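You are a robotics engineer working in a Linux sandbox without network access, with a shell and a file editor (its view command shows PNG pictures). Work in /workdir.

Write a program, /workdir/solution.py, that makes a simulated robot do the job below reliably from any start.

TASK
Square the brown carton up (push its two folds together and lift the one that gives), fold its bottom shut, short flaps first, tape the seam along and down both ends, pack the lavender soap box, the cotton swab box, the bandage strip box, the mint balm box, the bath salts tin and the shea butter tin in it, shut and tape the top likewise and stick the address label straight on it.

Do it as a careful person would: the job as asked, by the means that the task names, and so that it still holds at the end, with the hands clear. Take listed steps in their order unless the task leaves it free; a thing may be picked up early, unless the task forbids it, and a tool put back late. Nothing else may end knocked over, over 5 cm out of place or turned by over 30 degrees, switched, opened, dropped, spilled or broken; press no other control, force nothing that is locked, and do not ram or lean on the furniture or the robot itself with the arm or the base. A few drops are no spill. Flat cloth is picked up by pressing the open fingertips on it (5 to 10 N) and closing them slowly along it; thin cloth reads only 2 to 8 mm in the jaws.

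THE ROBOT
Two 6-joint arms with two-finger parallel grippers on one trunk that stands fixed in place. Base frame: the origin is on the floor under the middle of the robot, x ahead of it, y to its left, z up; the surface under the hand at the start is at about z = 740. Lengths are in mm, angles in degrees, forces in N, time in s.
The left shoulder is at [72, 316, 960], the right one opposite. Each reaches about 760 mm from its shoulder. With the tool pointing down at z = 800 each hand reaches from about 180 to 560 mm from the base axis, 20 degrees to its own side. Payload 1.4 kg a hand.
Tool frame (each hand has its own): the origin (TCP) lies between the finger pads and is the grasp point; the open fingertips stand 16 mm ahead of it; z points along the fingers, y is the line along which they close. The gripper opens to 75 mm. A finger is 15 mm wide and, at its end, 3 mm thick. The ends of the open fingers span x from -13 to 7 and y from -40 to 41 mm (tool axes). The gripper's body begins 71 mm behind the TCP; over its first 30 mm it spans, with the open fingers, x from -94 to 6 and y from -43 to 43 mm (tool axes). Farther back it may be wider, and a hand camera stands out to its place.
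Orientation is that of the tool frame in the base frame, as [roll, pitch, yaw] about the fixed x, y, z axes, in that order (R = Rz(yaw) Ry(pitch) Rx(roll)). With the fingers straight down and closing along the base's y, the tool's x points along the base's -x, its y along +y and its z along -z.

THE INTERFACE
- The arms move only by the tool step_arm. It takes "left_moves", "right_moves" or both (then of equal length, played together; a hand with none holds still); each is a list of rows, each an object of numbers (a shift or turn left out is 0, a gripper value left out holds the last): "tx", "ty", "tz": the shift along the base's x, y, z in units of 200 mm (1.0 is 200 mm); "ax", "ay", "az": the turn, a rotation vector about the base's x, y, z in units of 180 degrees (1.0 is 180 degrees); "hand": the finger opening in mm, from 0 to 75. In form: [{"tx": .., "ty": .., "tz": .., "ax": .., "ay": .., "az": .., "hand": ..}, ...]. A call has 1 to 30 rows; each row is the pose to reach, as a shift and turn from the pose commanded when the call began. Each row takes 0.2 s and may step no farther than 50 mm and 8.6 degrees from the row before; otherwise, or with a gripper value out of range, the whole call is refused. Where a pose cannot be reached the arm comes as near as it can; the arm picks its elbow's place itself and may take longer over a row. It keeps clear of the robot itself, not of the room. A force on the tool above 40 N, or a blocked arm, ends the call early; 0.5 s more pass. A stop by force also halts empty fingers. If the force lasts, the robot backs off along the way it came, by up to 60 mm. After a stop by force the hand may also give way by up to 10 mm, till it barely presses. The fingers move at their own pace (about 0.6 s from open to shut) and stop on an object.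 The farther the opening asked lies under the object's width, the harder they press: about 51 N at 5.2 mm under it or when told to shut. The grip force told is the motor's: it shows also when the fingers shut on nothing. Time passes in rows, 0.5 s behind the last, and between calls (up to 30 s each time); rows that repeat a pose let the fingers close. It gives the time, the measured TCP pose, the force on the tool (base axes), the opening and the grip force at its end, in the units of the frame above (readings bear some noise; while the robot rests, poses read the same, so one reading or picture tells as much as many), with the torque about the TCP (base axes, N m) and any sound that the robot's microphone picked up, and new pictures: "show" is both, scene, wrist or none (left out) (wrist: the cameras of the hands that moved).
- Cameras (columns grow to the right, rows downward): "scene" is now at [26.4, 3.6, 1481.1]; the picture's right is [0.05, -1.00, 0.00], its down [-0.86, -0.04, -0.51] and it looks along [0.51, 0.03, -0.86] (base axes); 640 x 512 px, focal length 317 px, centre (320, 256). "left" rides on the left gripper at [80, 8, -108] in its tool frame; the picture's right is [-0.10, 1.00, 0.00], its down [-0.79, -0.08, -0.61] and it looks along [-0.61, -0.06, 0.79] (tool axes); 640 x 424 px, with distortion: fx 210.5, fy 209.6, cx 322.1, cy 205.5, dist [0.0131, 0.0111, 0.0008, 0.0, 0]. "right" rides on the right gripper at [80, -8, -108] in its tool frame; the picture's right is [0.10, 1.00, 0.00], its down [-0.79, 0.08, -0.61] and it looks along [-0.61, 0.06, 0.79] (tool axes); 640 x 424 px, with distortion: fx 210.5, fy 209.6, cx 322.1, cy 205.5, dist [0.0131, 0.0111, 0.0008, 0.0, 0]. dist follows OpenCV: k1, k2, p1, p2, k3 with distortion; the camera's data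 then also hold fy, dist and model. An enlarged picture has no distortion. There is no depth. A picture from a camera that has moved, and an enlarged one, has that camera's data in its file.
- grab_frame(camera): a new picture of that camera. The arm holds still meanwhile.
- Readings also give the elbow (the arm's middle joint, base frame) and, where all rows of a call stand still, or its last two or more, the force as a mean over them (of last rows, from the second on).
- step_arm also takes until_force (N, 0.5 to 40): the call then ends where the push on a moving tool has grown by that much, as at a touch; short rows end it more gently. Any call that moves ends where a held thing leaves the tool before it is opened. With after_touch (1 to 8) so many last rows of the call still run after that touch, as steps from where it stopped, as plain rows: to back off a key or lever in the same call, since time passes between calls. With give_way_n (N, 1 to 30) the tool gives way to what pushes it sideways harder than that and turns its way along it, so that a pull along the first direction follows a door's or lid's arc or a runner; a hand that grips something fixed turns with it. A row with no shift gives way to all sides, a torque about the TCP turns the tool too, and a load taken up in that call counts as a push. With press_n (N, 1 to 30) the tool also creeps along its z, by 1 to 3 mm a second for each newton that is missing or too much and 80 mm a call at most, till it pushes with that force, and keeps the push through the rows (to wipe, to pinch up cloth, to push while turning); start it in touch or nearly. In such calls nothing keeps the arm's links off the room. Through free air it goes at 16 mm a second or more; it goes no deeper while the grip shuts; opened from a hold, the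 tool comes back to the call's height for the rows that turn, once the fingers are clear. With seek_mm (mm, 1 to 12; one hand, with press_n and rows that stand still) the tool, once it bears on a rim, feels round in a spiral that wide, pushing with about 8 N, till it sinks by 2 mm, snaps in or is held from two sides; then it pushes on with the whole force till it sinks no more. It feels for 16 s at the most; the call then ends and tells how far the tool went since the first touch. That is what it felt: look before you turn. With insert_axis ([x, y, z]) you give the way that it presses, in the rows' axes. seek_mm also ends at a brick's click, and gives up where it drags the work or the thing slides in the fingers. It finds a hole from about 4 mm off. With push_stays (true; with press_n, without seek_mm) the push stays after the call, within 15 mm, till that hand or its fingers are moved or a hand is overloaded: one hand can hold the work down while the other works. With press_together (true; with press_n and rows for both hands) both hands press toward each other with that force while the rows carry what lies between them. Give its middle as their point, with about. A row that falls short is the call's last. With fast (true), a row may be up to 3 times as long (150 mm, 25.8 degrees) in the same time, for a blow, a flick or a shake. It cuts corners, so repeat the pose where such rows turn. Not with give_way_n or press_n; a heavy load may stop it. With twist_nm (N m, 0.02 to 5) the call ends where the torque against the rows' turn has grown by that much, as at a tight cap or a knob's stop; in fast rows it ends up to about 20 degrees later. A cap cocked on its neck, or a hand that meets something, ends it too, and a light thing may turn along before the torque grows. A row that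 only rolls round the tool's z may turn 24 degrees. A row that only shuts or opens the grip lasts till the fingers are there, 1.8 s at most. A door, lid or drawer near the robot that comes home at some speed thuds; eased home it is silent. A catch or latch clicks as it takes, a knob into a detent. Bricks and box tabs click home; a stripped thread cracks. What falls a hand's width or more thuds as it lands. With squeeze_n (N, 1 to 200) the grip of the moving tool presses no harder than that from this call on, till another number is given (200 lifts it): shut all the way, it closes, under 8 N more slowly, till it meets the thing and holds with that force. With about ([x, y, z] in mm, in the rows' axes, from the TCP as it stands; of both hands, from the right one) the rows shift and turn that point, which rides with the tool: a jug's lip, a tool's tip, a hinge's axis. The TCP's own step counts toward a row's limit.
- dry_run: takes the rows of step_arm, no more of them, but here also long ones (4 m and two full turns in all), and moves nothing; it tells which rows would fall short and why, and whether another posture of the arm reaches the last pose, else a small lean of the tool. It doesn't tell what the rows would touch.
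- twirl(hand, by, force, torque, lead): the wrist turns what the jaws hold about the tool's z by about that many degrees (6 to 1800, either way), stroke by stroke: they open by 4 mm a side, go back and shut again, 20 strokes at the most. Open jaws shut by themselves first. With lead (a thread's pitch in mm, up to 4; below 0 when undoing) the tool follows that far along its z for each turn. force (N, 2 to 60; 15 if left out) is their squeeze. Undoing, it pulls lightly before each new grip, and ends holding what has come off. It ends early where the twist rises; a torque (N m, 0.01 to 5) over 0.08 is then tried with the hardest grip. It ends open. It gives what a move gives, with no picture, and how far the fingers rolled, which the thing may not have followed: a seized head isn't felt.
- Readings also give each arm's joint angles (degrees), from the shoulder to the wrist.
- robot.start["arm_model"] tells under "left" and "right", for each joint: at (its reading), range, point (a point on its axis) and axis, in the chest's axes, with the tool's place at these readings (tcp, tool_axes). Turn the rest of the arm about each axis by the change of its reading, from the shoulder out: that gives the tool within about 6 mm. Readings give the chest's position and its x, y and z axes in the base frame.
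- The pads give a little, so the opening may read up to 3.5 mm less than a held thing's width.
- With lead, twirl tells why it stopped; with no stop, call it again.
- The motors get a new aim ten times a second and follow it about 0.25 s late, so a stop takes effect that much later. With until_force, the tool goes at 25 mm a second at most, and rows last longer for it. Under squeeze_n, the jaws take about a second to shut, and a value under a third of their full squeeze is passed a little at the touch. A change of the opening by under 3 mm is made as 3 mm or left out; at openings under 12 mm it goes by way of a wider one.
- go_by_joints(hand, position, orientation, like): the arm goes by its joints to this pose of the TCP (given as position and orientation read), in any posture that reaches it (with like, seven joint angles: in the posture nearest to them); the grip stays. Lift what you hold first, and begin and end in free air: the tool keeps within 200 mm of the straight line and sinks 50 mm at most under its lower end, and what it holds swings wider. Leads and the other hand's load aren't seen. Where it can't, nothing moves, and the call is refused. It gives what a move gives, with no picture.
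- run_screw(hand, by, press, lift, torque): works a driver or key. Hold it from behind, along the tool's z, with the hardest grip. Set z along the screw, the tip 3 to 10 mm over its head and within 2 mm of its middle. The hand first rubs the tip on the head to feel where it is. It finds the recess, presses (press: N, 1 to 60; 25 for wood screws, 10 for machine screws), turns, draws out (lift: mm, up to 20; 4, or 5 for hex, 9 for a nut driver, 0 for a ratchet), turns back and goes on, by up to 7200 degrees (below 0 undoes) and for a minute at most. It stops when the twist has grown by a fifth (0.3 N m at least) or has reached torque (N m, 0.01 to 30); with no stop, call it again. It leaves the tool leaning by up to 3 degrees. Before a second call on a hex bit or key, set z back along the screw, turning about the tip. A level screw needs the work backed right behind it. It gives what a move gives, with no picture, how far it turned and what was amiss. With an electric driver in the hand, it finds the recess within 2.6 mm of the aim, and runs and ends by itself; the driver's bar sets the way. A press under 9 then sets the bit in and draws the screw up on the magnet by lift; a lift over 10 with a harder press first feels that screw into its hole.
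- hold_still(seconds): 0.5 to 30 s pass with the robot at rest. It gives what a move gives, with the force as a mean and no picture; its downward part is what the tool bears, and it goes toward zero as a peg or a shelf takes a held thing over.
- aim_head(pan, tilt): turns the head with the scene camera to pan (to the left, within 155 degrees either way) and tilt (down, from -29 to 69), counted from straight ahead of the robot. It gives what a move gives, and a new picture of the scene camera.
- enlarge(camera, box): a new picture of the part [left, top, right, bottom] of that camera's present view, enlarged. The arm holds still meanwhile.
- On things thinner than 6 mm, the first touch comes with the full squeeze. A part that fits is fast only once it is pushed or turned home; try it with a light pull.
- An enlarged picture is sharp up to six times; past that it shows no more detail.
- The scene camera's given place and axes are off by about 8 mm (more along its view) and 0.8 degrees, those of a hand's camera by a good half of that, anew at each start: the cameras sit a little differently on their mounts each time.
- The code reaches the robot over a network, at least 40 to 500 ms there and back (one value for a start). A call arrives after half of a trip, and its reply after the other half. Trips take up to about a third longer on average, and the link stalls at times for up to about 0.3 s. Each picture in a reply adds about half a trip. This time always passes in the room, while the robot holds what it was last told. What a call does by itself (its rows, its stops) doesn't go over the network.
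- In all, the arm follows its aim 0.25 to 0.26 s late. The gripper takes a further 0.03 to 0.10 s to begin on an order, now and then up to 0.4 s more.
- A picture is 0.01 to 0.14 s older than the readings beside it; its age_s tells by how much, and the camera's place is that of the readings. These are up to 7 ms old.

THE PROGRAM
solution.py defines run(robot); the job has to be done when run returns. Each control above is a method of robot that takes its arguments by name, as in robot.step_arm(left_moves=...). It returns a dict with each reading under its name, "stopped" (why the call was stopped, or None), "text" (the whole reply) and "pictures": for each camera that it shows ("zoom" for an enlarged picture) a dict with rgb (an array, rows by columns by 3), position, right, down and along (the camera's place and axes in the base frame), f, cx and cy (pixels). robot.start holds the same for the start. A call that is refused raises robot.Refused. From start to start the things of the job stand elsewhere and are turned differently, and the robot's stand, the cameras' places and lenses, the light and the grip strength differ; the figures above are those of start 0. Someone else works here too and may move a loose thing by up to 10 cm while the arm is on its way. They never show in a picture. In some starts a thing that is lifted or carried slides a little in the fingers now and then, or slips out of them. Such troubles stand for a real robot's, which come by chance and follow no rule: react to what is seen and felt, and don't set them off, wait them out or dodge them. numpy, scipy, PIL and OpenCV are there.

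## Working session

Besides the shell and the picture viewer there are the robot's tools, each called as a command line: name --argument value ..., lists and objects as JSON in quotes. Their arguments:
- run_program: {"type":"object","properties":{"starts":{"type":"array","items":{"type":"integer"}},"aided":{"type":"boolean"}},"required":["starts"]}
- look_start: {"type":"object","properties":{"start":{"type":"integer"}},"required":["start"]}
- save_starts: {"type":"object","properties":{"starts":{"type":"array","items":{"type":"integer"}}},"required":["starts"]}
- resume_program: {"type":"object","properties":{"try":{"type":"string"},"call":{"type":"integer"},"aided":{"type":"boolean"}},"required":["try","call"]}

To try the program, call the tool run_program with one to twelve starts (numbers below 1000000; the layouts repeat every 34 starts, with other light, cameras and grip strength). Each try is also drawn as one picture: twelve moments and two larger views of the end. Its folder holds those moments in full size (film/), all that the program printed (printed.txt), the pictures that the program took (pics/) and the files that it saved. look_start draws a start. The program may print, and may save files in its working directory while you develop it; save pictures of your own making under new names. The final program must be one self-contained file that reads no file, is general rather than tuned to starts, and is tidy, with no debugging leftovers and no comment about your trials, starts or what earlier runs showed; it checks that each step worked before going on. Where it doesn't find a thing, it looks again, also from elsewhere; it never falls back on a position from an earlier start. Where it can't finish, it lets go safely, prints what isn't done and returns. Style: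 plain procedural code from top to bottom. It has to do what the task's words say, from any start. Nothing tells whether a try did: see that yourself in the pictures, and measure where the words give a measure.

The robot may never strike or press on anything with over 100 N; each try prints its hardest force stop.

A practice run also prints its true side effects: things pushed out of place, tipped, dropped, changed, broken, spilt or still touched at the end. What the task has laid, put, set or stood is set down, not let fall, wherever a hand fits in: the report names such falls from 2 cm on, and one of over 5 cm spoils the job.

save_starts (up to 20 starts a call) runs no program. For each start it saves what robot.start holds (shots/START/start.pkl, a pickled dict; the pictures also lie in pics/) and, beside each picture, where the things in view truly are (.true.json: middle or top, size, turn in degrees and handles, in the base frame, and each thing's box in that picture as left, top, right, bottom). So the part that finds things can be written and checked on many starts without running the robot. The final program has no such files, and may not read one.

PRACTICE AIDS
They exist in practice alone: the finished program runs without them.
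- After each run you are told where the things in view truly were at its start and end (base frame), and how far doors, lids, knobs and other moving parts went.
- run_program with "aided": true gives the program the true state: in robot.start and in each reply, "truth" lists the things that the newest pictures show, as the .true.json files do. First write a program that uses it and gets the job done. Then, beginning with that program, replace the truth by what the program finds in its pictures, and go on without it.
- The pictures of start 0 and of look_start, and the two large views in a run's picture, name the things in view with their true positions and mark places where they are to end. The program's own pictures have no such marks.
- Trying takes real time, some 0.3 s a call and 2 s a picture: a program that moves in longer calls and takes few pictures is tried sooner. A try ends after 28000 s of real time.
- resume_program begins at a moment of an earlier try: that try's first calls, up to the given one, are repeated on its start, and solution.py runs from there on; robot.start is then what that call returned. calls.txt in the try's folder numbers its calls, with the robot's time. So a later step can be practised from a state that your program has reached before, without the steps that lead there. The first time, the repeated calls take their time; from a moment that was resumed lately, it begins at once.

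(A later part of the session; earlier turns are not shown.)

View /workdir/pics/m.png

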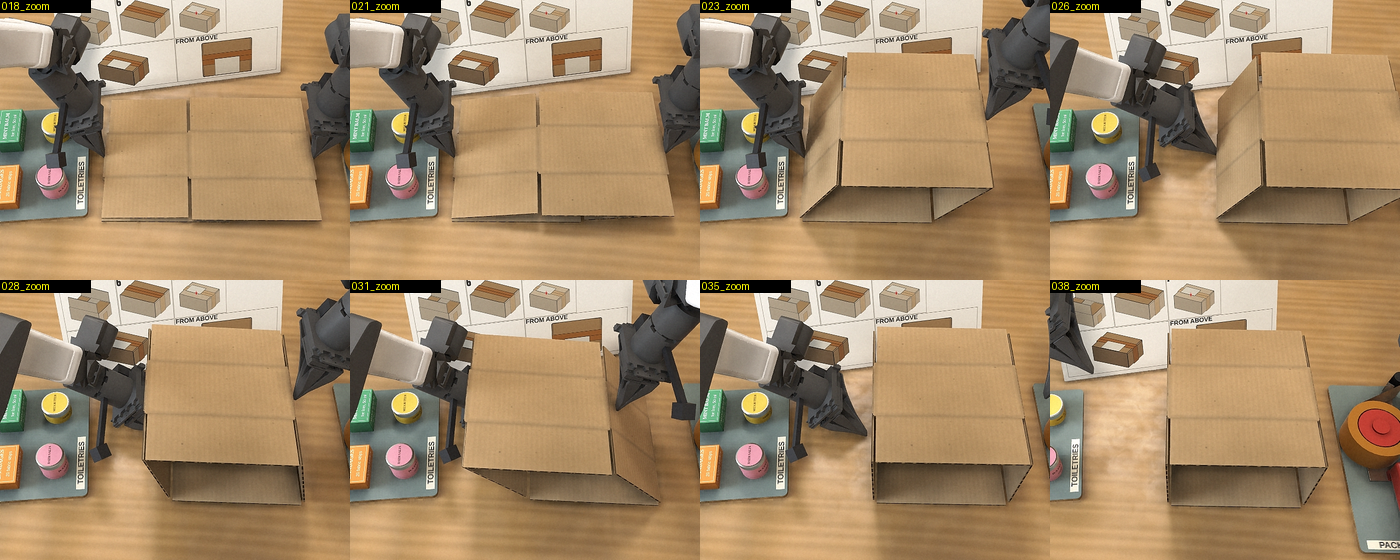

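```bash
cd /workdir; ls dev; cat dev/mk.sh; cat dev/kin.py; cat dev/motion.py
```

```text
box.py
col.py
dbg.py
e1.py
e10.py
e11.py
e12.py
e13.py
e2.py
e3.py
e4.py
e5.py
e6.py
e7.py
e8.py
e9.py
gs.py
gun.py
kin.py
lay.py
mk.sh
mont.py
motion.py
ortho.py
s1.py
t1.py
t2.py
t3.py
t4.py
t5.py
t6.py
t7.py
ts.py
v.sh
#!/bin/bash
cd /workdir/dev; cat kin.py motion.py dbg.py "$@" > ../solution.py; python3 -m py_compile ../solution.py
import numpy as np
import cv2
from scipy.spatial.transform import Rotation
from scipy.optimize import least_squares

TABLE = 740.0
X, Y, Z = np.eye(3)
SIDE = {'left': 1.0, 'right': -1.0}


def vec(*a):
    return np.array(a, float)


def unit(v):
    v = np.asarray(v, float)
    return v / np.linalg.norm(v)


def rot(axis, deg):
    return Rotation.from_rotvec(unit(axis) * np.radians(deg)).as_matrix()


def rotvec(R):
    return np.degrees(Rotation.from_matrix(R).as_rotvec())


def from_rotvec(v):
    return Rotation.from_rotvec(np.radians(v)).as_matrix()


def from_rpy(a):
    return Rotation.from_euler('xyz', a, degrees=True).as_matrix()


def to_rpy(R):
    return Rotation.from_matrix(R).as_euler('xyz', degrees=True)


def tool_axes(z, x):
    """Tool orientation with the fingers along z and the camera side toward x."""
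    z = unit(z)
    x = unit(np.asarray(x, float) - z * np.dot(x, z))
    return np.column_stack([x, np.cross(z, x), z])


DOWN = tool_axes(-Z, -X)
LO = vec(-148, -88, 2, -88, 2, -118)
HI = vec(173, 118, 175, 88, 178, 118)
SHOULDER_OUT, UPPER, FORE, FORE_OFF, WRIST, HAND, TCP_OFF = 20.0, 264.0, 245.0, 60.0, 73.7, 166.5, 43.5


def chain(hand, q):
    """Shoulder, elbow, the two wrist joints, TCP and tool axes for six joint angles."""
    s = SIDE[hand]
    R = rot(Z, -s * q[0])
    sh = vec(60, 300 * s, 960) + R @ vec(SHOULDER_OUT, 0, 0)
    R = R @ rot(Y, q[1])
    el = sh + R @ vec(0, 0, UPPER)
    R = R @ rot(Y, q[2])
    w1 = el + R @ vec(-FORE_OFF, 0, FORE)
    R = R @ rot(Y, q[3])
    w2 = w1 + R @ vec(0, 0, WRIST)
    R = R @ rot(X, -s * (q[4] - 90)) @ rot(Z, -s * q[5])
    return sh, el, w1, w2, w2 + R @ vec(TCP_OFF, 0, HAND), R


def solve_arm(hand, p, R):
    """Joint angles for a TCP pose and the least distance to a joint limit in degrees (below 0: out of reach)."""
    s = SIDE[hand]
    w2 = p - R @ vec(TCP_OFF, 0, HAND) - vec(60, 300 * s, 960)
    az = np.degrees(np.arctan2(w2[1], w2[0]))
    A = rot(Z, -az) @ R
    side = -np.degrees(np.arcsin(np.clip(A[1, 2], -1, 1)))
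    pitch = np.degrees(np.arctan2(A[0, 2], A[2, 2]))
    if pitch < -45:
        pitch += 360
    B = (rot(Y, pitch) @ rot(X, side)).T @ A
    roll = np.degrees(np.arctan2(B[1, 0], B[0, 0]))
    r = np.hypot(w2[0], w2[1]) - SHOULDER_OUT - WRIST * np.sin(np.radians(pitch))
    h = w2[2] - WRIST * np.cos(np.radians(pitch))
    fore, d = np.hypot(FORE, FORE_OFF), np.hypot(r, h)
    c = (d * d - UPPER ** 2 - fore ** 2) / (2 * UPPER * fore)
    bend = np.arccos(np.clip(c, -1, 1))
    q2 = np.degrees(np.arctan2(r, h) - np.arctan2(fore * np.sin(bend), UPPER + fore * np.cos(bend)))
    q3 = np.degrees(bend + np.arctan2(FORE_OFF, FORE))
    q = vec(-s * az, q2, q3, pitch - q2 - q3, 90 - s * side, -s * roll)
    return q, min(np.min(q - LO), np.min(HI - q), (UPPER + fore - 6 - d) / 1.5)


def margin(hand, target):
    return solve_arm(hand, *target)[1]


def eased(hand, target, spare=1.5):
    """The pose with the least change of the tool's lean or roll that the arm can reach."""
    p, R = target
    if margin(hand, target) >= spare:
        return target
    q = solve_arm(hand, p, R)[0]
    R = R @ rot(Z, SIDE[hand] * (q[5] - np.clip(q[5], LO[5] + spare + 1, HI[5] - spare - 1)))
    axis = np.cross(unit((p - vec(60, 300 * SIDE[hand], 0)) * vec(1, 1, 0)), Z)
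    for lean in np.arange(0, 70, 0.5):
        for sign in (1, -1):
            if margin(hand, (p, rot(axis, sign * lean) @ R)) >= spare:
                return p, rot(axis, sign * lean) @ R
    return target


def jacobian(hand, q):
    """Shift (mm) and turn (degrees) of the tool for one degree of each joint."""
    p, R = chain(hand, q)[4:]
    moved = [chain(hand, q + 0.01 * e)[4:] for e in np.eye(6)]
    return np.column_stack([np.r_[a - p, rotvec(B @ R.T)] / 0.01 for a, B in moved])
state = {'cmd': {}, 'grip': {}, 'now': None}


def pose(hand):
    """The TCP pose as the motors read it."""
    now = state['now']
    return np.array(now[hand + '_position'], float), from_rpy(now[hand + '_orientation'])


def force(hand):
    return np.array(state['now'][hand + '_wrist_force'], float)


def gap(hand):
    return float(state['now'][hand + '_finger_gap'])


def begin(robot):
    state['now'] = robot.start
    for hand in SIDE:
        state['cmd'][hand] = pose(hand)
        state['grip'][hand] = gap(hand)


def between(a, b, t):
    return a[0] + (b[0] - a[0]) * t, from_rotvec(rotvec(b[1] @ a[1].T) * t) @ a[1]


def round_by_wrist(hand, a, b):
    """Poses from a to b. A wide turn goes the way that the wrist's joints allow."""
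    qa, qb = solve_arm(hand, *a)[0], solve_arm(hand, *b)[0]
    if np.linalg.norm(rotvec(b[1] @ a[1].T)) < 50 and abs(qa[5] - qb[5]) < 90:
        return [between(a, b, t) for t in np.arange(1, 9) / 8]
    return [(a[0] + (b[0] - a[0]) * t, chain(hand, qa + (qb - qa) * t)[5]) for t in np.arange(1, 8) / 8] + [b]


def steps(a, b, mm, deg):
    return max(np.linalg.norm(b[0] - a[0]) / mm, np.linalg.norm(rotvec(b[1] @ a[1].T)) / deg)


def play(robot, rows, grips=None, **options):
    """Sends absolute poses, a list for each hand, in calls of 30 rows at most."""
    n = len(next(iter(rows.values())))
    for hand, opening in (grips or {}).items():
        state['grip'][hand] = opening
    for first in range(0, n, 30):
        moves = {}
        for hand, poses in rows.items():
            p0, R0 = state['cmd'][hand]
            moves[hand + '_moves'] = []
            for p, R in poses[first:first + 30]:
                t, a = (p - p0) / 200, rotvec(R @ R0.T) / 180
                row = dict(zip(('tx', 'ty', 'tz', 'ax', 'ay', 'az'), map(float, (*t, *a))))
                if grips and hand in grips:
                    row['hand'] = float(grips[hand])
                moves[hand + '_moves'].append(row)
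        now = state['now'] = robot.step_arm(**moves, **options)
        now['stopped'] = now['stopped'] or next((k + ': ' + str(now[k]) for k in now if 'out of reach' in k), None)
        for hand, poses in rows.items():
            state['cmd'][hand] = pose(hand) if now['stopped'] else poses[first:first + 30][-1]
        if now['stopped']:
            break
    return now['stopped']


def move(robot, left=None, right=None, mm=35.0, deg=7.0, rest=0, grips=None, **options):
    """Moves one hand or both along lists of poses; the lists of two hands are played in step."""
    ways = {h: [state['cmd'][h]] + [eased(h, t) for t in (w if isinstance(w, list) else [w])]
            for h, w in (('left', left), ('right', right)) if w is not None}
    legs = max(len(w) for w in ways.values()) - 1
    ways = {h: w + w[-1:] * (legs + 1 - len(w)) for h, w in ways.items()}
    ways = {h: w[:1] + [t for a, b in zip(w, w[1:]) for t in round_by_wrist(h, a, b)] for h, w in ways.items()}
    legs *= 8
    length = np.cumsum([0] + [max(1e-3, *(steps(w[i], w[i + 1], mm, deg) for w in ways.values())) for i in range(legs)])
    n = int(np.ceil(length[-1]))
    rows = {h: [] for h in ways}
    for u in np.interp(np.arange(1, n + 1) / n * length[-1], length, np.arange(legs + 1)):
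        i = min(int(u), legs - 1)
        for h, w in ways.items():
            rows[h].append(eased(h, between(w[i], w[i + 1], u - i), 1.0))
    fine = {h: [] for h in ways}
    for i in range(n):
        legs = {h: (rows[h][i - 1] if i else state['cmd'][h], rows[h][i]) for h in ways}
        parts = max(1, int(np.ceil(max(steps(a, b, 48, 8.3) for a, b in legs.values()))))
        for h, (a, b) in legs.items():
            fine[h] += [between(a, b, (k + 1) / parts) for k in range(parts)]
    return play(robot, {h: r + r[-1:] * rest for h, r in fine.items()}, grips, **options)


def grip(robot, hand, opening, **options):
    return play(robot, {hand: [state['cmd'][hand]] * 2}, {hand: opening}, **options)


def shifted(target, bias):
    return target[0] + bias[0], from_rotvec(bias[1]) @ target[1]


def settle(robot, hand, target, rounds=2):
    """Brings the read pose onto the target in free air; gives the shift and turn by which the command leads it."""
    for _ in range(rounds):
        (p, R), (pc, Rc) = pose(hand), state['cmd'][hand]
        bias = pc - p, rotvec(Rc @ R.T)
        move(robot, **{hand: shifted(target, bias)}, mm=15, deg=4, rest=1)
    return bias


STIFF = vec(200, 350, 225, 14, 12, 10)


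def braced(hand, target, loads):
    """The command that brings the soft arm onto the target under loads, given as (place, force on the tool)."""
    p, R = eased(hand, target)
    q = solve_arm(hand, p, R)[0]
    load = np.r_[sum(f for _, f in loads), sum(np.cross(place - p, f) for place, f in loads) * np.pi / 180]
    torque = jacobian(hand, q).T @ load * 0.18 / np.pi
    return chain(hand, q - np.degrees(torque / STIFF))[4:]


def tip_pose(tip, R, point=(0, 0, 16)):
    return tip - R @ vec(*point), R


def pushing(hand, tip, R, push, point=(0, 0, 16)):
    """The command with which the fingertips stay at tip and push with the given force."""
    return braced(hand, tip_pose(tip, R, point), [(tip, -push)])


def tip(hand, point=(0, 0, 16)):
    p, R = pose(hand)
    return p + R @ vec(*point)


def cs(deg):
    return np.cos(np.radians(deg)), np.sin(np.radians(deg))


def up(target, h):
    return target[0] + h * Z, target[1]


def frame(yaw):
    """The carton's long axis (to the right) and short axis (away)."""
    u = rot(Z, yaw) @ X
    return u, np.cross(Z, u)
```

```bash
cd /workdir; cat dev/dbg.py; cat dev/s1.py; cat dev/box.py
```

```text
import json, pickle
from PIL import Image
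np.set_printoptions(suppress=True)


def truth(o=None):
    o = o or max((state["now"], state.get("seen", state["now"])), key=lambda r: r.get("t", 1e9) if "truth" in r else -1)
    t = o.get('truth', [])
    return {x['name'].replace('brown carton ', ''): x for x in (t['things'] if isinstance(t, dict) else t)}


def report(tag='', hands=('left', 'right')):
    n = state['now']
    s = f"[{n['t']:.1f}] {tag}"
    for h in hands:
        p, R = pose(h); c = state['cmd'][h]
        s += f" | {h[0]} p{p.round(0)} e{(p - c[0]).round(0)} a{rotvec(R @ c[1].T).round(0)} F{force(h).round(0)} g{gap(h):.0f}"
    if n['stopped']:
        s += ' STOP ' + str(n['stopped'])
    for k in n:
        if 'sound' in k or 'heard' in k: s += f' {k}={n[k]}'
    print(s)


def carton_truth(o=None):
    T = truth(o)
    c = T.get('brown carton')
    s = '' if c is None else f"c{c['centre']} y{c['yaw']} t{c['tilt']} sz{c['size']} "
    for k, v in T.items():
        if 'now' in v:
            s += ''.join(w[0] for w in k.split()) + f"={v['now']:.0f} "
    print('   T:', s)
    return T


def project(pic, P):
    d = np.atleast_2d(P) - pic['position']
    z = d @ pic['along']
    return np.column_stack([pic['cx'] + pic['f'] * (d @ pic['right']) / z, pic['cy'] + pic['f'] * (d @ pic['down']) / z])


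def zoom(robot, P, half=150, camera='scene'):
    pic = state['scene']
    u, v = project(pic, P)[0]
    w = half * pic['f'] / ((P - pic['position']) @ pic['along'])
    u = np.clip(u, w, 640 - w); v = np.clip(v, .8 * w, 512 - .8 * w)
    o = robot.enlarge(camera=camera, box=[int(u - w), int(v - .8 * w), int(u + w), int(v + .8 * w)])
    state["seen"] = o
    return o


def head(robot, pan, tilt):
    state['now'] = robot.aim_head(pan=pan, tilt=tilt)
    state['scene'] = state['now']['pictures']['scene']




def joints_log(hand):
    n = state['now']
    q = solve_arm(hand, *pose(hand))[0]; qc = solve_arm(hand, *state['cmd'][hand])[0]
    J = jacobian(hand, q)
    tau = J[:3].T @ force(hand) * 0.0573 + J[3:].T @ vec(*n[hand + '_ft_torque'])
    print('   J', hand, json.dumps([(q - qc).round(2).tolist(), tau.round(2).tolist()]))
PARK = {'left': (vec(200, 520, 1020), DOWN), 'right': (vec(200, -520, 1020), DOWN)}


def leaning(hand, u, lean):
    """Closed fingers that point down and lean out to the hand's own side, the camera toward the robot."""
    v = np.cross(Z, u)
    return rot(v, -SIDE[hand] * lean) @ tool_axes(-Z, -v)


def drag_flat(robot, c0, yaw0, c1, yaw1):
    """Slides the flat carton under two fingertips; c is the middle of its front wall."""
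    def both(t, h, down, drag=0):
        c, (u, v) = c0 + (c1 - c0) * t, frame(yaw0 + (yaw1 - yaw0) * t)
        way = unit(c1 - c0) * drag - down * Z
        return {hand: pushing(hand, c + along * u - 25 * v + (12 + h) * Z, leaning(hand, frame(-90)[0], 35), way)
                for hand, along in (('left', -10), ('right', 170))}
    def go(*way, **options):
        move(robot, **{h: [both(*w)[h] for w in way] for h in SIDE}, **options)
    go((0, 170, 0), (0, 30, 0), grips={'left': 0, 'right': 0})
    go((0, -2, 0), (0, -2, 6), mm=8); report('pressed')
    go(*[(t, -2, 6, 5) for t in np.linspace(0, 1, 5)], (1, -2, 6, 3), mm=12, rest=1); report('dragged')
    go((1, -3, 0), (1, 50, 0), mm=12)


def square_up(robot, c, yaw, shift):
    """Pushes the two folds together, lifts the right one and bends the tube past square, so that it springs back to square."""
    u, v = frame(yaw)

    def left(off, h, lean, down=0, push=0, slide=0):
        return pushing('left', c + (slide - 114 - off) * u + h * Z, leaning('left', u, lean), push * u - down * Z)

    def right(angle, push, slide=0, off=0):
        fold = c + (112 + slide) * u + 154 * (cs(angle)[0] * u + cs(angle)[1] * Z)
        place = fold + np.interp(angle, [0, 40, 90, 135], [2, -8, -18, -16]) * Z + (np.interp(angle, [0, 90, 135], [2, 5, 24]) + off) * u
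        way = -rot(v, -angle * np.interp(angle, [90, 135], [0.2, 0.45])) @ u
        return pushing('right', place, leaning('right', u, np.interp(angle, [10, 60], [6, 20])), push * way)
    move(robot, left=[left(6, 90, 22), left(6, 20, 22)], right=[up(right(0, 0, off=12), 90), up(right(0, 0, off=12), 20)])
    move(robot, left=[left(6, 0, 22), left(6, -2, 22, 6)], right=right(0, 0, off=12), mm=6, rest=1)
    move(robot, right=right(0, 3, -8), mm=6)
    move(robot, left=left(6, -1, 22, 5, 23), right=right(0, 24, -8), mm=6, rest=1); see('squeezed', c)
    move(robot, right=right(9, 24, -8), mm=3, rest=1); see('9', c)
    stages = ((20, 19), (35, 11), (50, 7), (68, 5))
    move(robot, left=[left(6, -1, 22, 5, f) for _, f in stages], right=[right(a, f, -8) for a, f in stages], mm=7, rest=1); see('68', c)
    move(robot, left=[left(4, 14, 22, 0, 4), left(0, 14, 30, 0, 4, shift * 0.6), left(0, 14, 55, 0, 4, shift)],
         right=[right(68, 4, -6), right(68, 4, shift * 0.6), right(72, 4, shift)], mm=10, deg=4, rest=1); see('shifted', c)
    move(robot, left=left(2, 9, 55, 0, 6, shift), right=[right(a, 6, shift) for a in (75, 90, 105)], mm=8, rest=1); see('105', c)
    move(robot, right=[right(a, 7, shift) for a in (120, 135)], mm=8, rest=1); see('135', c)
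    state['now'] = robot.hold_still(seconds=8)
    move(robot, left=left(8, 10, 55, 0, 0, shift), right=[right(a, f, shift, off) for a, f, off in ((120, 3, 0), (100, 0, 4), (85, 0, 20))], mm=10); see('free', c)
    move(robot, left=[left(40, 30, 55, slide=shift), left(110, 200, 40, slide=shift)], right=up(right(85, 0, shift, 60), 130))
PARK = {'left': (vec(200, 520, 1020), DOWN), 'right': (vec(200, -520, 1020), DOWN)}


def cs(deg):
    return np.cos(np.radians(deg)), np.sin(np.radians(deg))


def squeeze_pose(hand, c, u, pitch, out, inward=70):
    """Open fingertips on an end wall: c is the point between the two hands, out the distance off the wall."""
    a, inw = rot(u, 90 - pitch) @ np.cross(Z, u), SIDE[hand] * u
    R = tool_axes(cs(inward)[0] * a + cs(inward)[1] * inw, inw)
    return c - (110 + out) * inw - R @ vec(6, 0, 16), R


def quarter_turn(robot, c0, u0, c1, u1, hold, lift, opening=44, p0=112):
    """Tips the carton away from the robot by a quarter turn. hold: where it is held, from its middle (forward, up)."""
    def both(c, u, turn, out, up=0):
        P = c + rot(u, -turn) @ (hold[0] * np.cross(Z, u) + hold[1] * Z) + up * Z
        return {h: squeeze_pose(h, P, u, p0 + turn, out) for h in SIDE}
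    def go(way, **k):
        return move(robot, left=[w['left'] for w in way], right=[w['right'] for w in way], **k)
    go([both(c0, u0, 0, 40, 130), both(c0, u0, 0, 25)], grips={'left': opening, 'right': opening}, rest=2)
    report('beside')
    go([both(c0, u0, 0, -4)], mm=6, rest=2); report('squeezed')
    zoom(robot, c0, 260); carton_truth()
    way = []
    for t in np.linspace(0, 1, 13):
        way.append(both(c0 + (c1 - c0) * t, unit(u0 + (u1 - u0) * t), 90 * t, -4, 15 + lift * np.sin(np.pi * t)))
    go(way[:7], mm=12, deg=4); report('half'); zoom(robot, c0, 260); carton_truth()
    go(way[7:], mm=12, deg=4); report('turned'); zoom(robot, c1, 260); carton_truth()
    go([both(c1, u1, 90, -4, -3)], mm=5, rest=2); report('down')
    go([both(c1, u1, 90, 25)], mm=8)
    move(robot, **{h: (p + 90 * Z - SIDE[h] * 50 * u1, R) for h, (p, R) in state['cmd'].items()})
    zoom(robot, c1, 260); carton_truth()


def stand_up(robot, hand, edge0, u0, depth, edge1, u1, beta=45, dip=14, short=4):
    """Takes the lying carton by its upper near flap and stands it on its far end.
    edge0, edge1: the middle of its far lower edge before and after; depth: from there to the flap's free edge."""
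    s = SIDE[hand]

    def at(edge, u, turn, tool_turn, back=0, up=0):
        v = np.cross(Z, u)
        zt = cs(beta)[0] * v + s * cs(beta)[1] * u
        R = rot(u, -tool_turn) @ tool_axes(zt, -s * u)
        g = -(depth - 22) * v + 154 * Z - s * 15 * u
        return edge + rot(u, -turn) @ g - back * R[:, 2] + up * Z, R
    move(robot, **{hand: [at(edge0, u0, 0, dip + 10, 70, 70), at(edge0, u0, 0, dip, 55, 6)]}, grips={hand: 50}, rest=1)
    move(robot, **{hand: at(edge0, u0, 0, dip, 0, 8)}, mm=12, rest=1); report('at flap', [hand])
    zoom(robot, edge0 + 100 * Z - 120 * X, 220)
    grip(robot, hand, 0, squeeze_n=30); report('gripped', [hand])
    zoom(robot, edge0 + 100 * Z - 120 * X, 220); carton_truth()
    way = []
    for t in np.linspace(0, 1, 11)[1:]:
        k = min(1, t * 1.4)
        turn = (90 - short) * t
        way.append(at(edge0 + (edge1 - edge0) * k, unit(u0 + (u1 - u0) * k), turn, max(dip, turn), 0, 28 * min(1, 4 * t, 0.3 + 4 * (1 - t))))
    move(robot, **{hand: way[:5]}, mm=15, deg=4); report('half', [hand])
    zoom(robot, edge1 + 150 * Z, 250); carton_truth()
    move(robot, **{hand: way[5:]}, mm=15, deg=4); report('up', [hand])
    move(robot, **{hand: at(edge1, u1, 90, 90 - short, 0, -5)}, mm=6, rest=1); report('down', [hand])
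    zoom(robot, edge1 + 150 * Z, 250); carton_truth()
    grip(robot, hand, 40)
    move(robot, **{hand: at(edge1, u1, 90, 90 - short, 70, 0)}, mm=15)


def on_flap(hinge, inward, angle, r, off):
    """The point r from the hinge on the outer face of a flap that is folded in by angle."""
    return hinge + r * (cs(angle)[0] * Z + cs(angle)[1] * inward) + off * (cs(angle)[1] * Z - cs(angle)[0] * inward)


def short_pose(hand, c, u, angle, r=54, off=5):
    inw = SIDE[hand] * u
    R = tool_axes(cs(32)[1] * inw - cs(32)[0] * Z + 0.25 * np.cross(Z, u), -inw)
    return tip_pose(on_flap(c - 4 * Z - 112 * inw, inw, angle, r, off), R)


def long_pose(hand, c, u, angle, r=54, off=6):
    along, inw = SIDE[hand] * u, -SIDE[hand] * np.cross(Z, u)
    R = tool_axes(cs(52)[1] * along - cs(52)[0] * Z + (0.0 if hand == 'left' else 0.35) * inw, -along)
    return tip_pose(on_flap(c - 77 * inw, inw, angle, r, off), R)


def sweep(robot, pose_of, c, u, angles, **k):
    return move(robot, **{h: [pose_of(h, c, u, a) for a in angles] for h in SIDE}, **k)


def lift(robot, h, hands=SIDE, **k):
    return move(robot, **{s: (state['cmd'][s][0] + h * Z, state['cmd'][s][1]) for s in hands}, **k)


def flat_axes(hand, u, yaw=0):
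    d = rot(Z, yaw) @ (SIDE[hand] * u)
    return tool_axes(cs(50)[0] * d - cs(50)[1] * Z, Z)


def near_pose(c, u, angle, along=0, r=56, off=4):
    v = np.cross(Z, u)
    return tip_pose(on_flap(c - 77 * v + along * u, v, angle, r, off), tool_axes(cs(35)[0] * v - cs(35)[1] * Z, -Z))


def corner_pose(hand, c, u, side, angle, back=0, down=0, r=56, tilt=27):
    """The pads on a long flap's end (side 1: the far flap), the flap folded in by angle."""
    out, turn = -SIDE[hand] * u, rot(u, side * angle)
    R = turn @ tool_axes(-cs(tilt)[0] * out - cs(tilt)[1] * Z, -Z)
    return c + side * 77 * np.cross(Z, u) + turn @ (r * Z) + 98 * out - back * R[:, 2] - down * Z, R


def crease_short(robot, c, u, see):
    def sp(h, c, u, a):
        return short_pose(h, c, u, a, r=50)
    move(robot, **{h: [up(sp(h, c, u, -25), 50), sp(h, c, u, -20)] for h in SIDE}, grips={'left': 0, 'right': 0})
    sweep(robot, sp, c, u, np.linspace(-20, 90, 12), mm=8)
    sweep(robot, sp, c, u, np.linspace(90, 128, 5), mm=6, rest=25)
    sweep(robot, sp, c, u, np.linspace(128, 30, 5), mm=20)
    lift(robot, 90)


def fork_pose(c, u, along, across, h):
    R = tool_axes(cs(30)[1] * u - cs(30)[0] * Z, -u)
    return tip_pose(c + along * u + across * np.cross(Z, u) + h * Z, R)


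def fold_long(robot, c, u, see):
    v = np.cross(Z, u)
    RA = flat_axes('right', u, -6)
    def A(h, across=22, along=0):
        return tip_pose(c + across * v + along * u + h * Z, RA, (-51, 0, -20))
    def N(a, **k):
        return corner_pose('left', c, u, -1, a, tilt=21, **k)
    def F(a, **k):
        return corner_pose('left', c, u, 1, a, tilt=30, **k)
    move(robot, right=A(100), left=[N(0, back=90, down=-40), N(0, back=50)], grips={'left': 40})
    move(robot, right=A(25), left=N(0), mm=12, rest=1)
    grip(robot, 'left', 0, squeeze_n=35)
    move(robot, right=A(-12), mm=6, rest=1); see('pressed')
    move(robot, left=[N(a, down=3) for a in np.linspace(0, 48, 7)], mm=6, deg=4, rest=1); see('near 48')
    move(robot, right=A(75), mm=12)
    move(robot, left=[N(a, down=4) for a in np.linspace(48, 76, 4)], right=A(75, -35, 30), mm=10, deg=4, rest=1); see('near 76')
    move(robot, right=A(8, -35, 30), mm=8, rest=1); see('taken')
    grip(robot, 'left', 12)
    move(robot, left=N(76, back=45, down=4), mm=10)
    move(robot, right=A(-5, -35, 30), mm=6, rest=1); see('near flat')
    move(robot, left=[N(50, back=70, down=-20), F(0, back=70, down=-10), F(0, back=45)], grips={'left': 40})
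    move(robot, left=F(0), mm=12, rest=1)
    grip(robot, 'left', 0); see('far gripped')
    move(robot, left=[F(a, down=3) for a in np.linspace(0, 60, 7)], mm=6, deg=4, rest=20); see('far 60')
    move(robot, right=A(70, -35, 30), mm=12)
    move(robot, right=A(70, 0, 35), grips={'right': 44}, rest=1)
    move(robot, right=A(28, 0, 35), mm=8, rest=1); see('on both')
    grip(robot, 'left', 12)
    move(robot, left=F(60, back=45, down=3), mm=10)
    move(robot, right=A(-8, 0, 35), mm=6, rest=1); see('both flat')
    move(robot, left=[up(F(60, back=45), 40), fork_pose(c, u, -85, 0, 60), fork_pose(c, u, -85, 0, 20)], grips={'left': 50})
    move(robot, left=fork_pose(c, u, -85, 0, -9), mm=6, rest=2); see('fork')
    move(robot, right=A(80, 0, 50), mm=12); see('held')
```

```bash
cd /workdir; cat dev/gun.py; cat dev/e9.py; cat dev/e11.py; cat dev/e12.py; cat dev/col.py
```

```text
ROLLER = vec(235, -34, 0)
def gun_grip(gx, flip, gz=-4):
    return vec(gx, 0, gz), tool_axes(-Z, X if flip else -X)
def gun_axes(d, lean):
    gx = -Z * np.cos(np.radians(lean)) - d * np.sin(np.radians(lean)); gz = np.cross(Z, d)
    return np.column_stack([gx, np.cross(gz, gx), gz])
def hand_for(roller, G, g):
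    return roller + G @ (g[0] - ROLLER), G @ g[1]
def at(origin, G, g, up=0):
    return origin + G @ g[0] + up * Z, G @ g[1]
def up(t, h):
    return t[0] + h * Z, t[1]
def run(robot):
    begin(robot)
    head(robot, 0, 58)
    u = rot(Z, -65) @ X; v = np.cross(Z, u)
    c = vec(371, -26, 912) + 77 * v
    def see(tag):
        if tag in ('on both', 'both flat', 'fork', 'held'):
            report(tag); zoom(robot, c, 200); carton_truth()
    fold_long(robot, c, u, see)
    move(robot, right=(vec(300, -300, 1050), DOWN))
    O, G = vec(360, -289, 778), np.eye(3)
    g = gun_grip(25, False)
    def see(tag, P):
        report(tag, ['right']); zoom(robot, P, 200); print(truth().get('red tape gun'))
    move(robot, right=[at(O, G, g, 150), at(O, G, g, 50)], grips={'right': 50})
    move(robot, right=at(O, G, g), mm=12)
    grip(robot, 'right', 0, squeeze_n=200)
    move(robot, right=at(O, G, g, 110), mm=15)
    O2, G2 = vec(338, -235, 778), rot(Z, -90)
    move(robot, right=at(O2, G2, g, 110), mm=15, deg=5, rest=2)
    move(robot, right=at(O2, G2, g, 2), mm=10, rest=2); see('down', O2 - 100 * Y)
    grip(robot, 'right', 50)
    g2 = gun_grip(52, True)
    move(robot, right=[at(O2, G2, g, 70), at(O2, G2, g2, 70)]); see('above', O2 - 100 * Y)
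    move(robot, right=at(O2, G2, g2), mm=12)
    grip(robot, 'right', 0); see('gripped', O2 - 100 * Y)
    move(robot, right=at(O2, G2, g2, 190), mm=15, rest=2); see('lifted', O2 - 100 * Y + 150 * Z)
    move(robot, right=hand_for(c + 190 * u - 40 * Z, gun_axes(-u, 0), g2), mm=20, deg=5, rest=2); see('ready', c + 100 * u + 30 * Z)
def run(robot):
    begin(robot)
    u = rot(Z, -64) @ X; v = np.cross(Z, u); d = -u
    c = vec(437, 6, 914)
    g = gun_grip(52, True)
    state['cmd']['right'] = hand_for(vec(371, -26, 912) + 77 * (rot(Z, 25) @ X) + 190 * (rot(Z, -65) @ X) - 40 * Z, gun_axes(rot(Z, 115) @ X, 0), g)
    state['cmd']['left'] = fork_pose(vec(371, -26, 912) + 77 * (rot(Z, 25) @ X), rot(Z, -65) @ X, -85, 0, -9)
    g = gun_grip(60, True)
    head(robot, -5, 55)
    def roller():
        p, R = pose('right'); G = R @ g[1].T
        r = p + G @ (ROLLER - g[0]) - c
        return vec(r @ u, r @ v, r[2], np.degrees(np.arctan2(G[:, 0] @ u, -G[2, 0])))
    def see(tag, P=None, half=130):
        report(tag, ['right']); print('   roller', roller().round(0))
        if P is not None: zoom(robot, P, half); carton_truth()
    def H(along, h, lean, fu=0, fz=0, across=0):
        r, G = c + along * u + h * Z + across * v, gun_axes(d, lean)
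        return braced('right', hand_for(r, G, g), [(r + G @ (GUN_MIDDLE - ROLLER), -GUN_WEIGHT * Z), (r, fu * u + fz * Z)])
    def go(*way, mm=8, rest=1):
        return move(robot, right=[H(*w) for w in way], mm=mm, deg=3, rest=rest)
    go((150, -55, 0), mm=15)
    go((126, -55, 0))
    go((124, -55, 0, 7)); see('wall')
    go((122, -22, 0, 7, -2)); see('wall up')
    go((122, -14, 0, 3, -2), (122, 4, 0, 2, -2), (110, 12, 0, 1, 0), (100, 8, 0, 1, 0)); see('corner', c + 90 * u)
    go((100, 7, 0, 0, 9)); see('top')
    go((10, 7, 5, 1, 9)); see('mid', c + 50 * u)
    W = tip_pose(vec(470, 400, c[2] + 170), slant(55, 5))
    move(robot, left=[fork_pose(c, u, -110, 0, 70), W], grips={'left': 0}); see('left off')
    go((0, 7, 15, 1, 10), (-10, 7, 30, 1, 10), (-20, 7, 45, 1, 10), (-30, 7, 60, 1, 10), (-40, 7, 72, 1, 10)); see('leant', c - 50 * u, 250)
    move(robot, left=[tip_pose(c - 100 * u + 70 * v + 200 * Z, slant(62, -10)), tip_pose(c + 20 * u - 40 * v + 130 * Z, slant(55, -15)), tip_pose(c + 20 * u - 50 * v + 20 * Z, slant(48, -15))], mm=25)
    report('over', ['left'])
    t = tip_pose(c + 20 * u - 50 * v, slant(48, -15))
    move(robot, left=braced('left', t, [(t[0], 15 * Z)]), mm=6, rest=1); report('hold', ['left']); see('hold', c - 50 * u, 250)
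    go((-108, 7, 70, 1, 9)); see('edge')
    go((-112, 7, 70, 1, 2), (-124, 4, 68, 0, 1), (-128, -10, 65, 0, 1), (-126, -16, 65, 0, 1)); see('round', c - 110 * u)
    go((-126, -16, 65, -7, 0)); see('last wall')
    go((-126, -50, 62, -7, 2)); see('down', c - 110 * u)
    for lean in (50, 42, 35, 28):
        go((-126, -50, lean, -5, 0)); see(f'cut {lean}')
    go((-170, -50, 45)); see('off', c - 110 * u)
def slant(lean, az):
    d = rot(Z, az) @ X
    return tool_axes(cs(lean)[1] * d - cs(lean)[0] * Z, -d)
def see(tag, P, half=300):
    report(tag); zoom(ROBOT[0], P + 50 * Z, half); carton_truth()
ROBOT = []
def run(robot):
    begin(robot); ROBOT.append(robot)
    move(robot, **{h: [up(state['cmd'][h], 60), PARK[h]] for h in SIDE})
    head(robot, 0, 58)
    T = truth(); label = vec(*T['address label']['centre'])
    def flat():
        c = truth()['brown carton']; return vec(*c['centre'][:2], TABLE), c['yaw']
    c, yaw = flat()
    goal = vec(min(490, label[0] + 15), label[1] + 495, TABLE)
    drag_flat(robot, c, yaw, goal, -90)
    see('after drag', goal); print(goal)
    c, yaw = flat()
    square_up(robot, c, yaw, 115)
    see('end', goal)
exec(open('/workdir/dev/kin.py').read())
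def tip_pose(tip, R, off=(0, 0, 16)):
    return tip - R @ vec(*off), R
exec(open('/workdir/dev/box.py').read())
exec(open('/workdir/dev/gun.py').read())
def seg(a,b,r,name,n=7):
    return [(a+(b-a)*t,r,name) for t in np.linspace(0,1,n)]
def arm(hand,target):
    q,m=solve_arm(hand,*target); sh,el,w1,w2,p,R=chain(hand,q)
    T=lambda *a: p+R@vec(*a)
    S=seg(sh,el,45,'upper')+seg(el,w1,44,'fore',8)+seg(w1,w2,38,'wrist',3)+seg(w2,T(-43,0,-100),32,'hand',3)
    S+=[(T(x,y,-82),24,'body') for x in (-75,-45,-15) for y in (-22,22)]+[(T(80,0,-108),17,'cam'),(T(35,0,-112),7,'cam'),(T(0,0,8),9,'tip'),(T(-12,0,-18),17,'finger'),(T(-25,0,-45),26,'finger')]
    return S,m
def gun(roller,G):
    T=lambda *a: roller+G@(vec(*a)-ROLLER)
    return [(T(129+30*np.cos(a),27+30*np.sin(a),0),27,'roll') for a in np.arange(8)*np.pi/4]+seg(T(-50,0,0),T(60,0,0),20,'handle',5)+[(T(235,-34,z),14,'roller') for z in (-15,15)]+[(T(195,0,0),30,'neck')]
def clear(A,B):
    a=np.array([s[0] for s in A]); b=np.array([s[0] for s in B])
    D=np.linalg.norm(a[:,None]-b[None],axis=2)-np.array([s[1] for s in A])[:,None]-np.array([s[1] for s in B])[None]
    i,j=np.unravel_index(D.argmin(),D.shape)
    return D[i,j],A[i][2],B[j][2]
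g=gun_grip(60,True)
def right(c,u,along,h,lean):
    G=gun_axes(-u,lean); r=c+along*u+h*Z
    S,m=arm('right',hand_for(r,G,g))
    return S+gun(r,G),m
```

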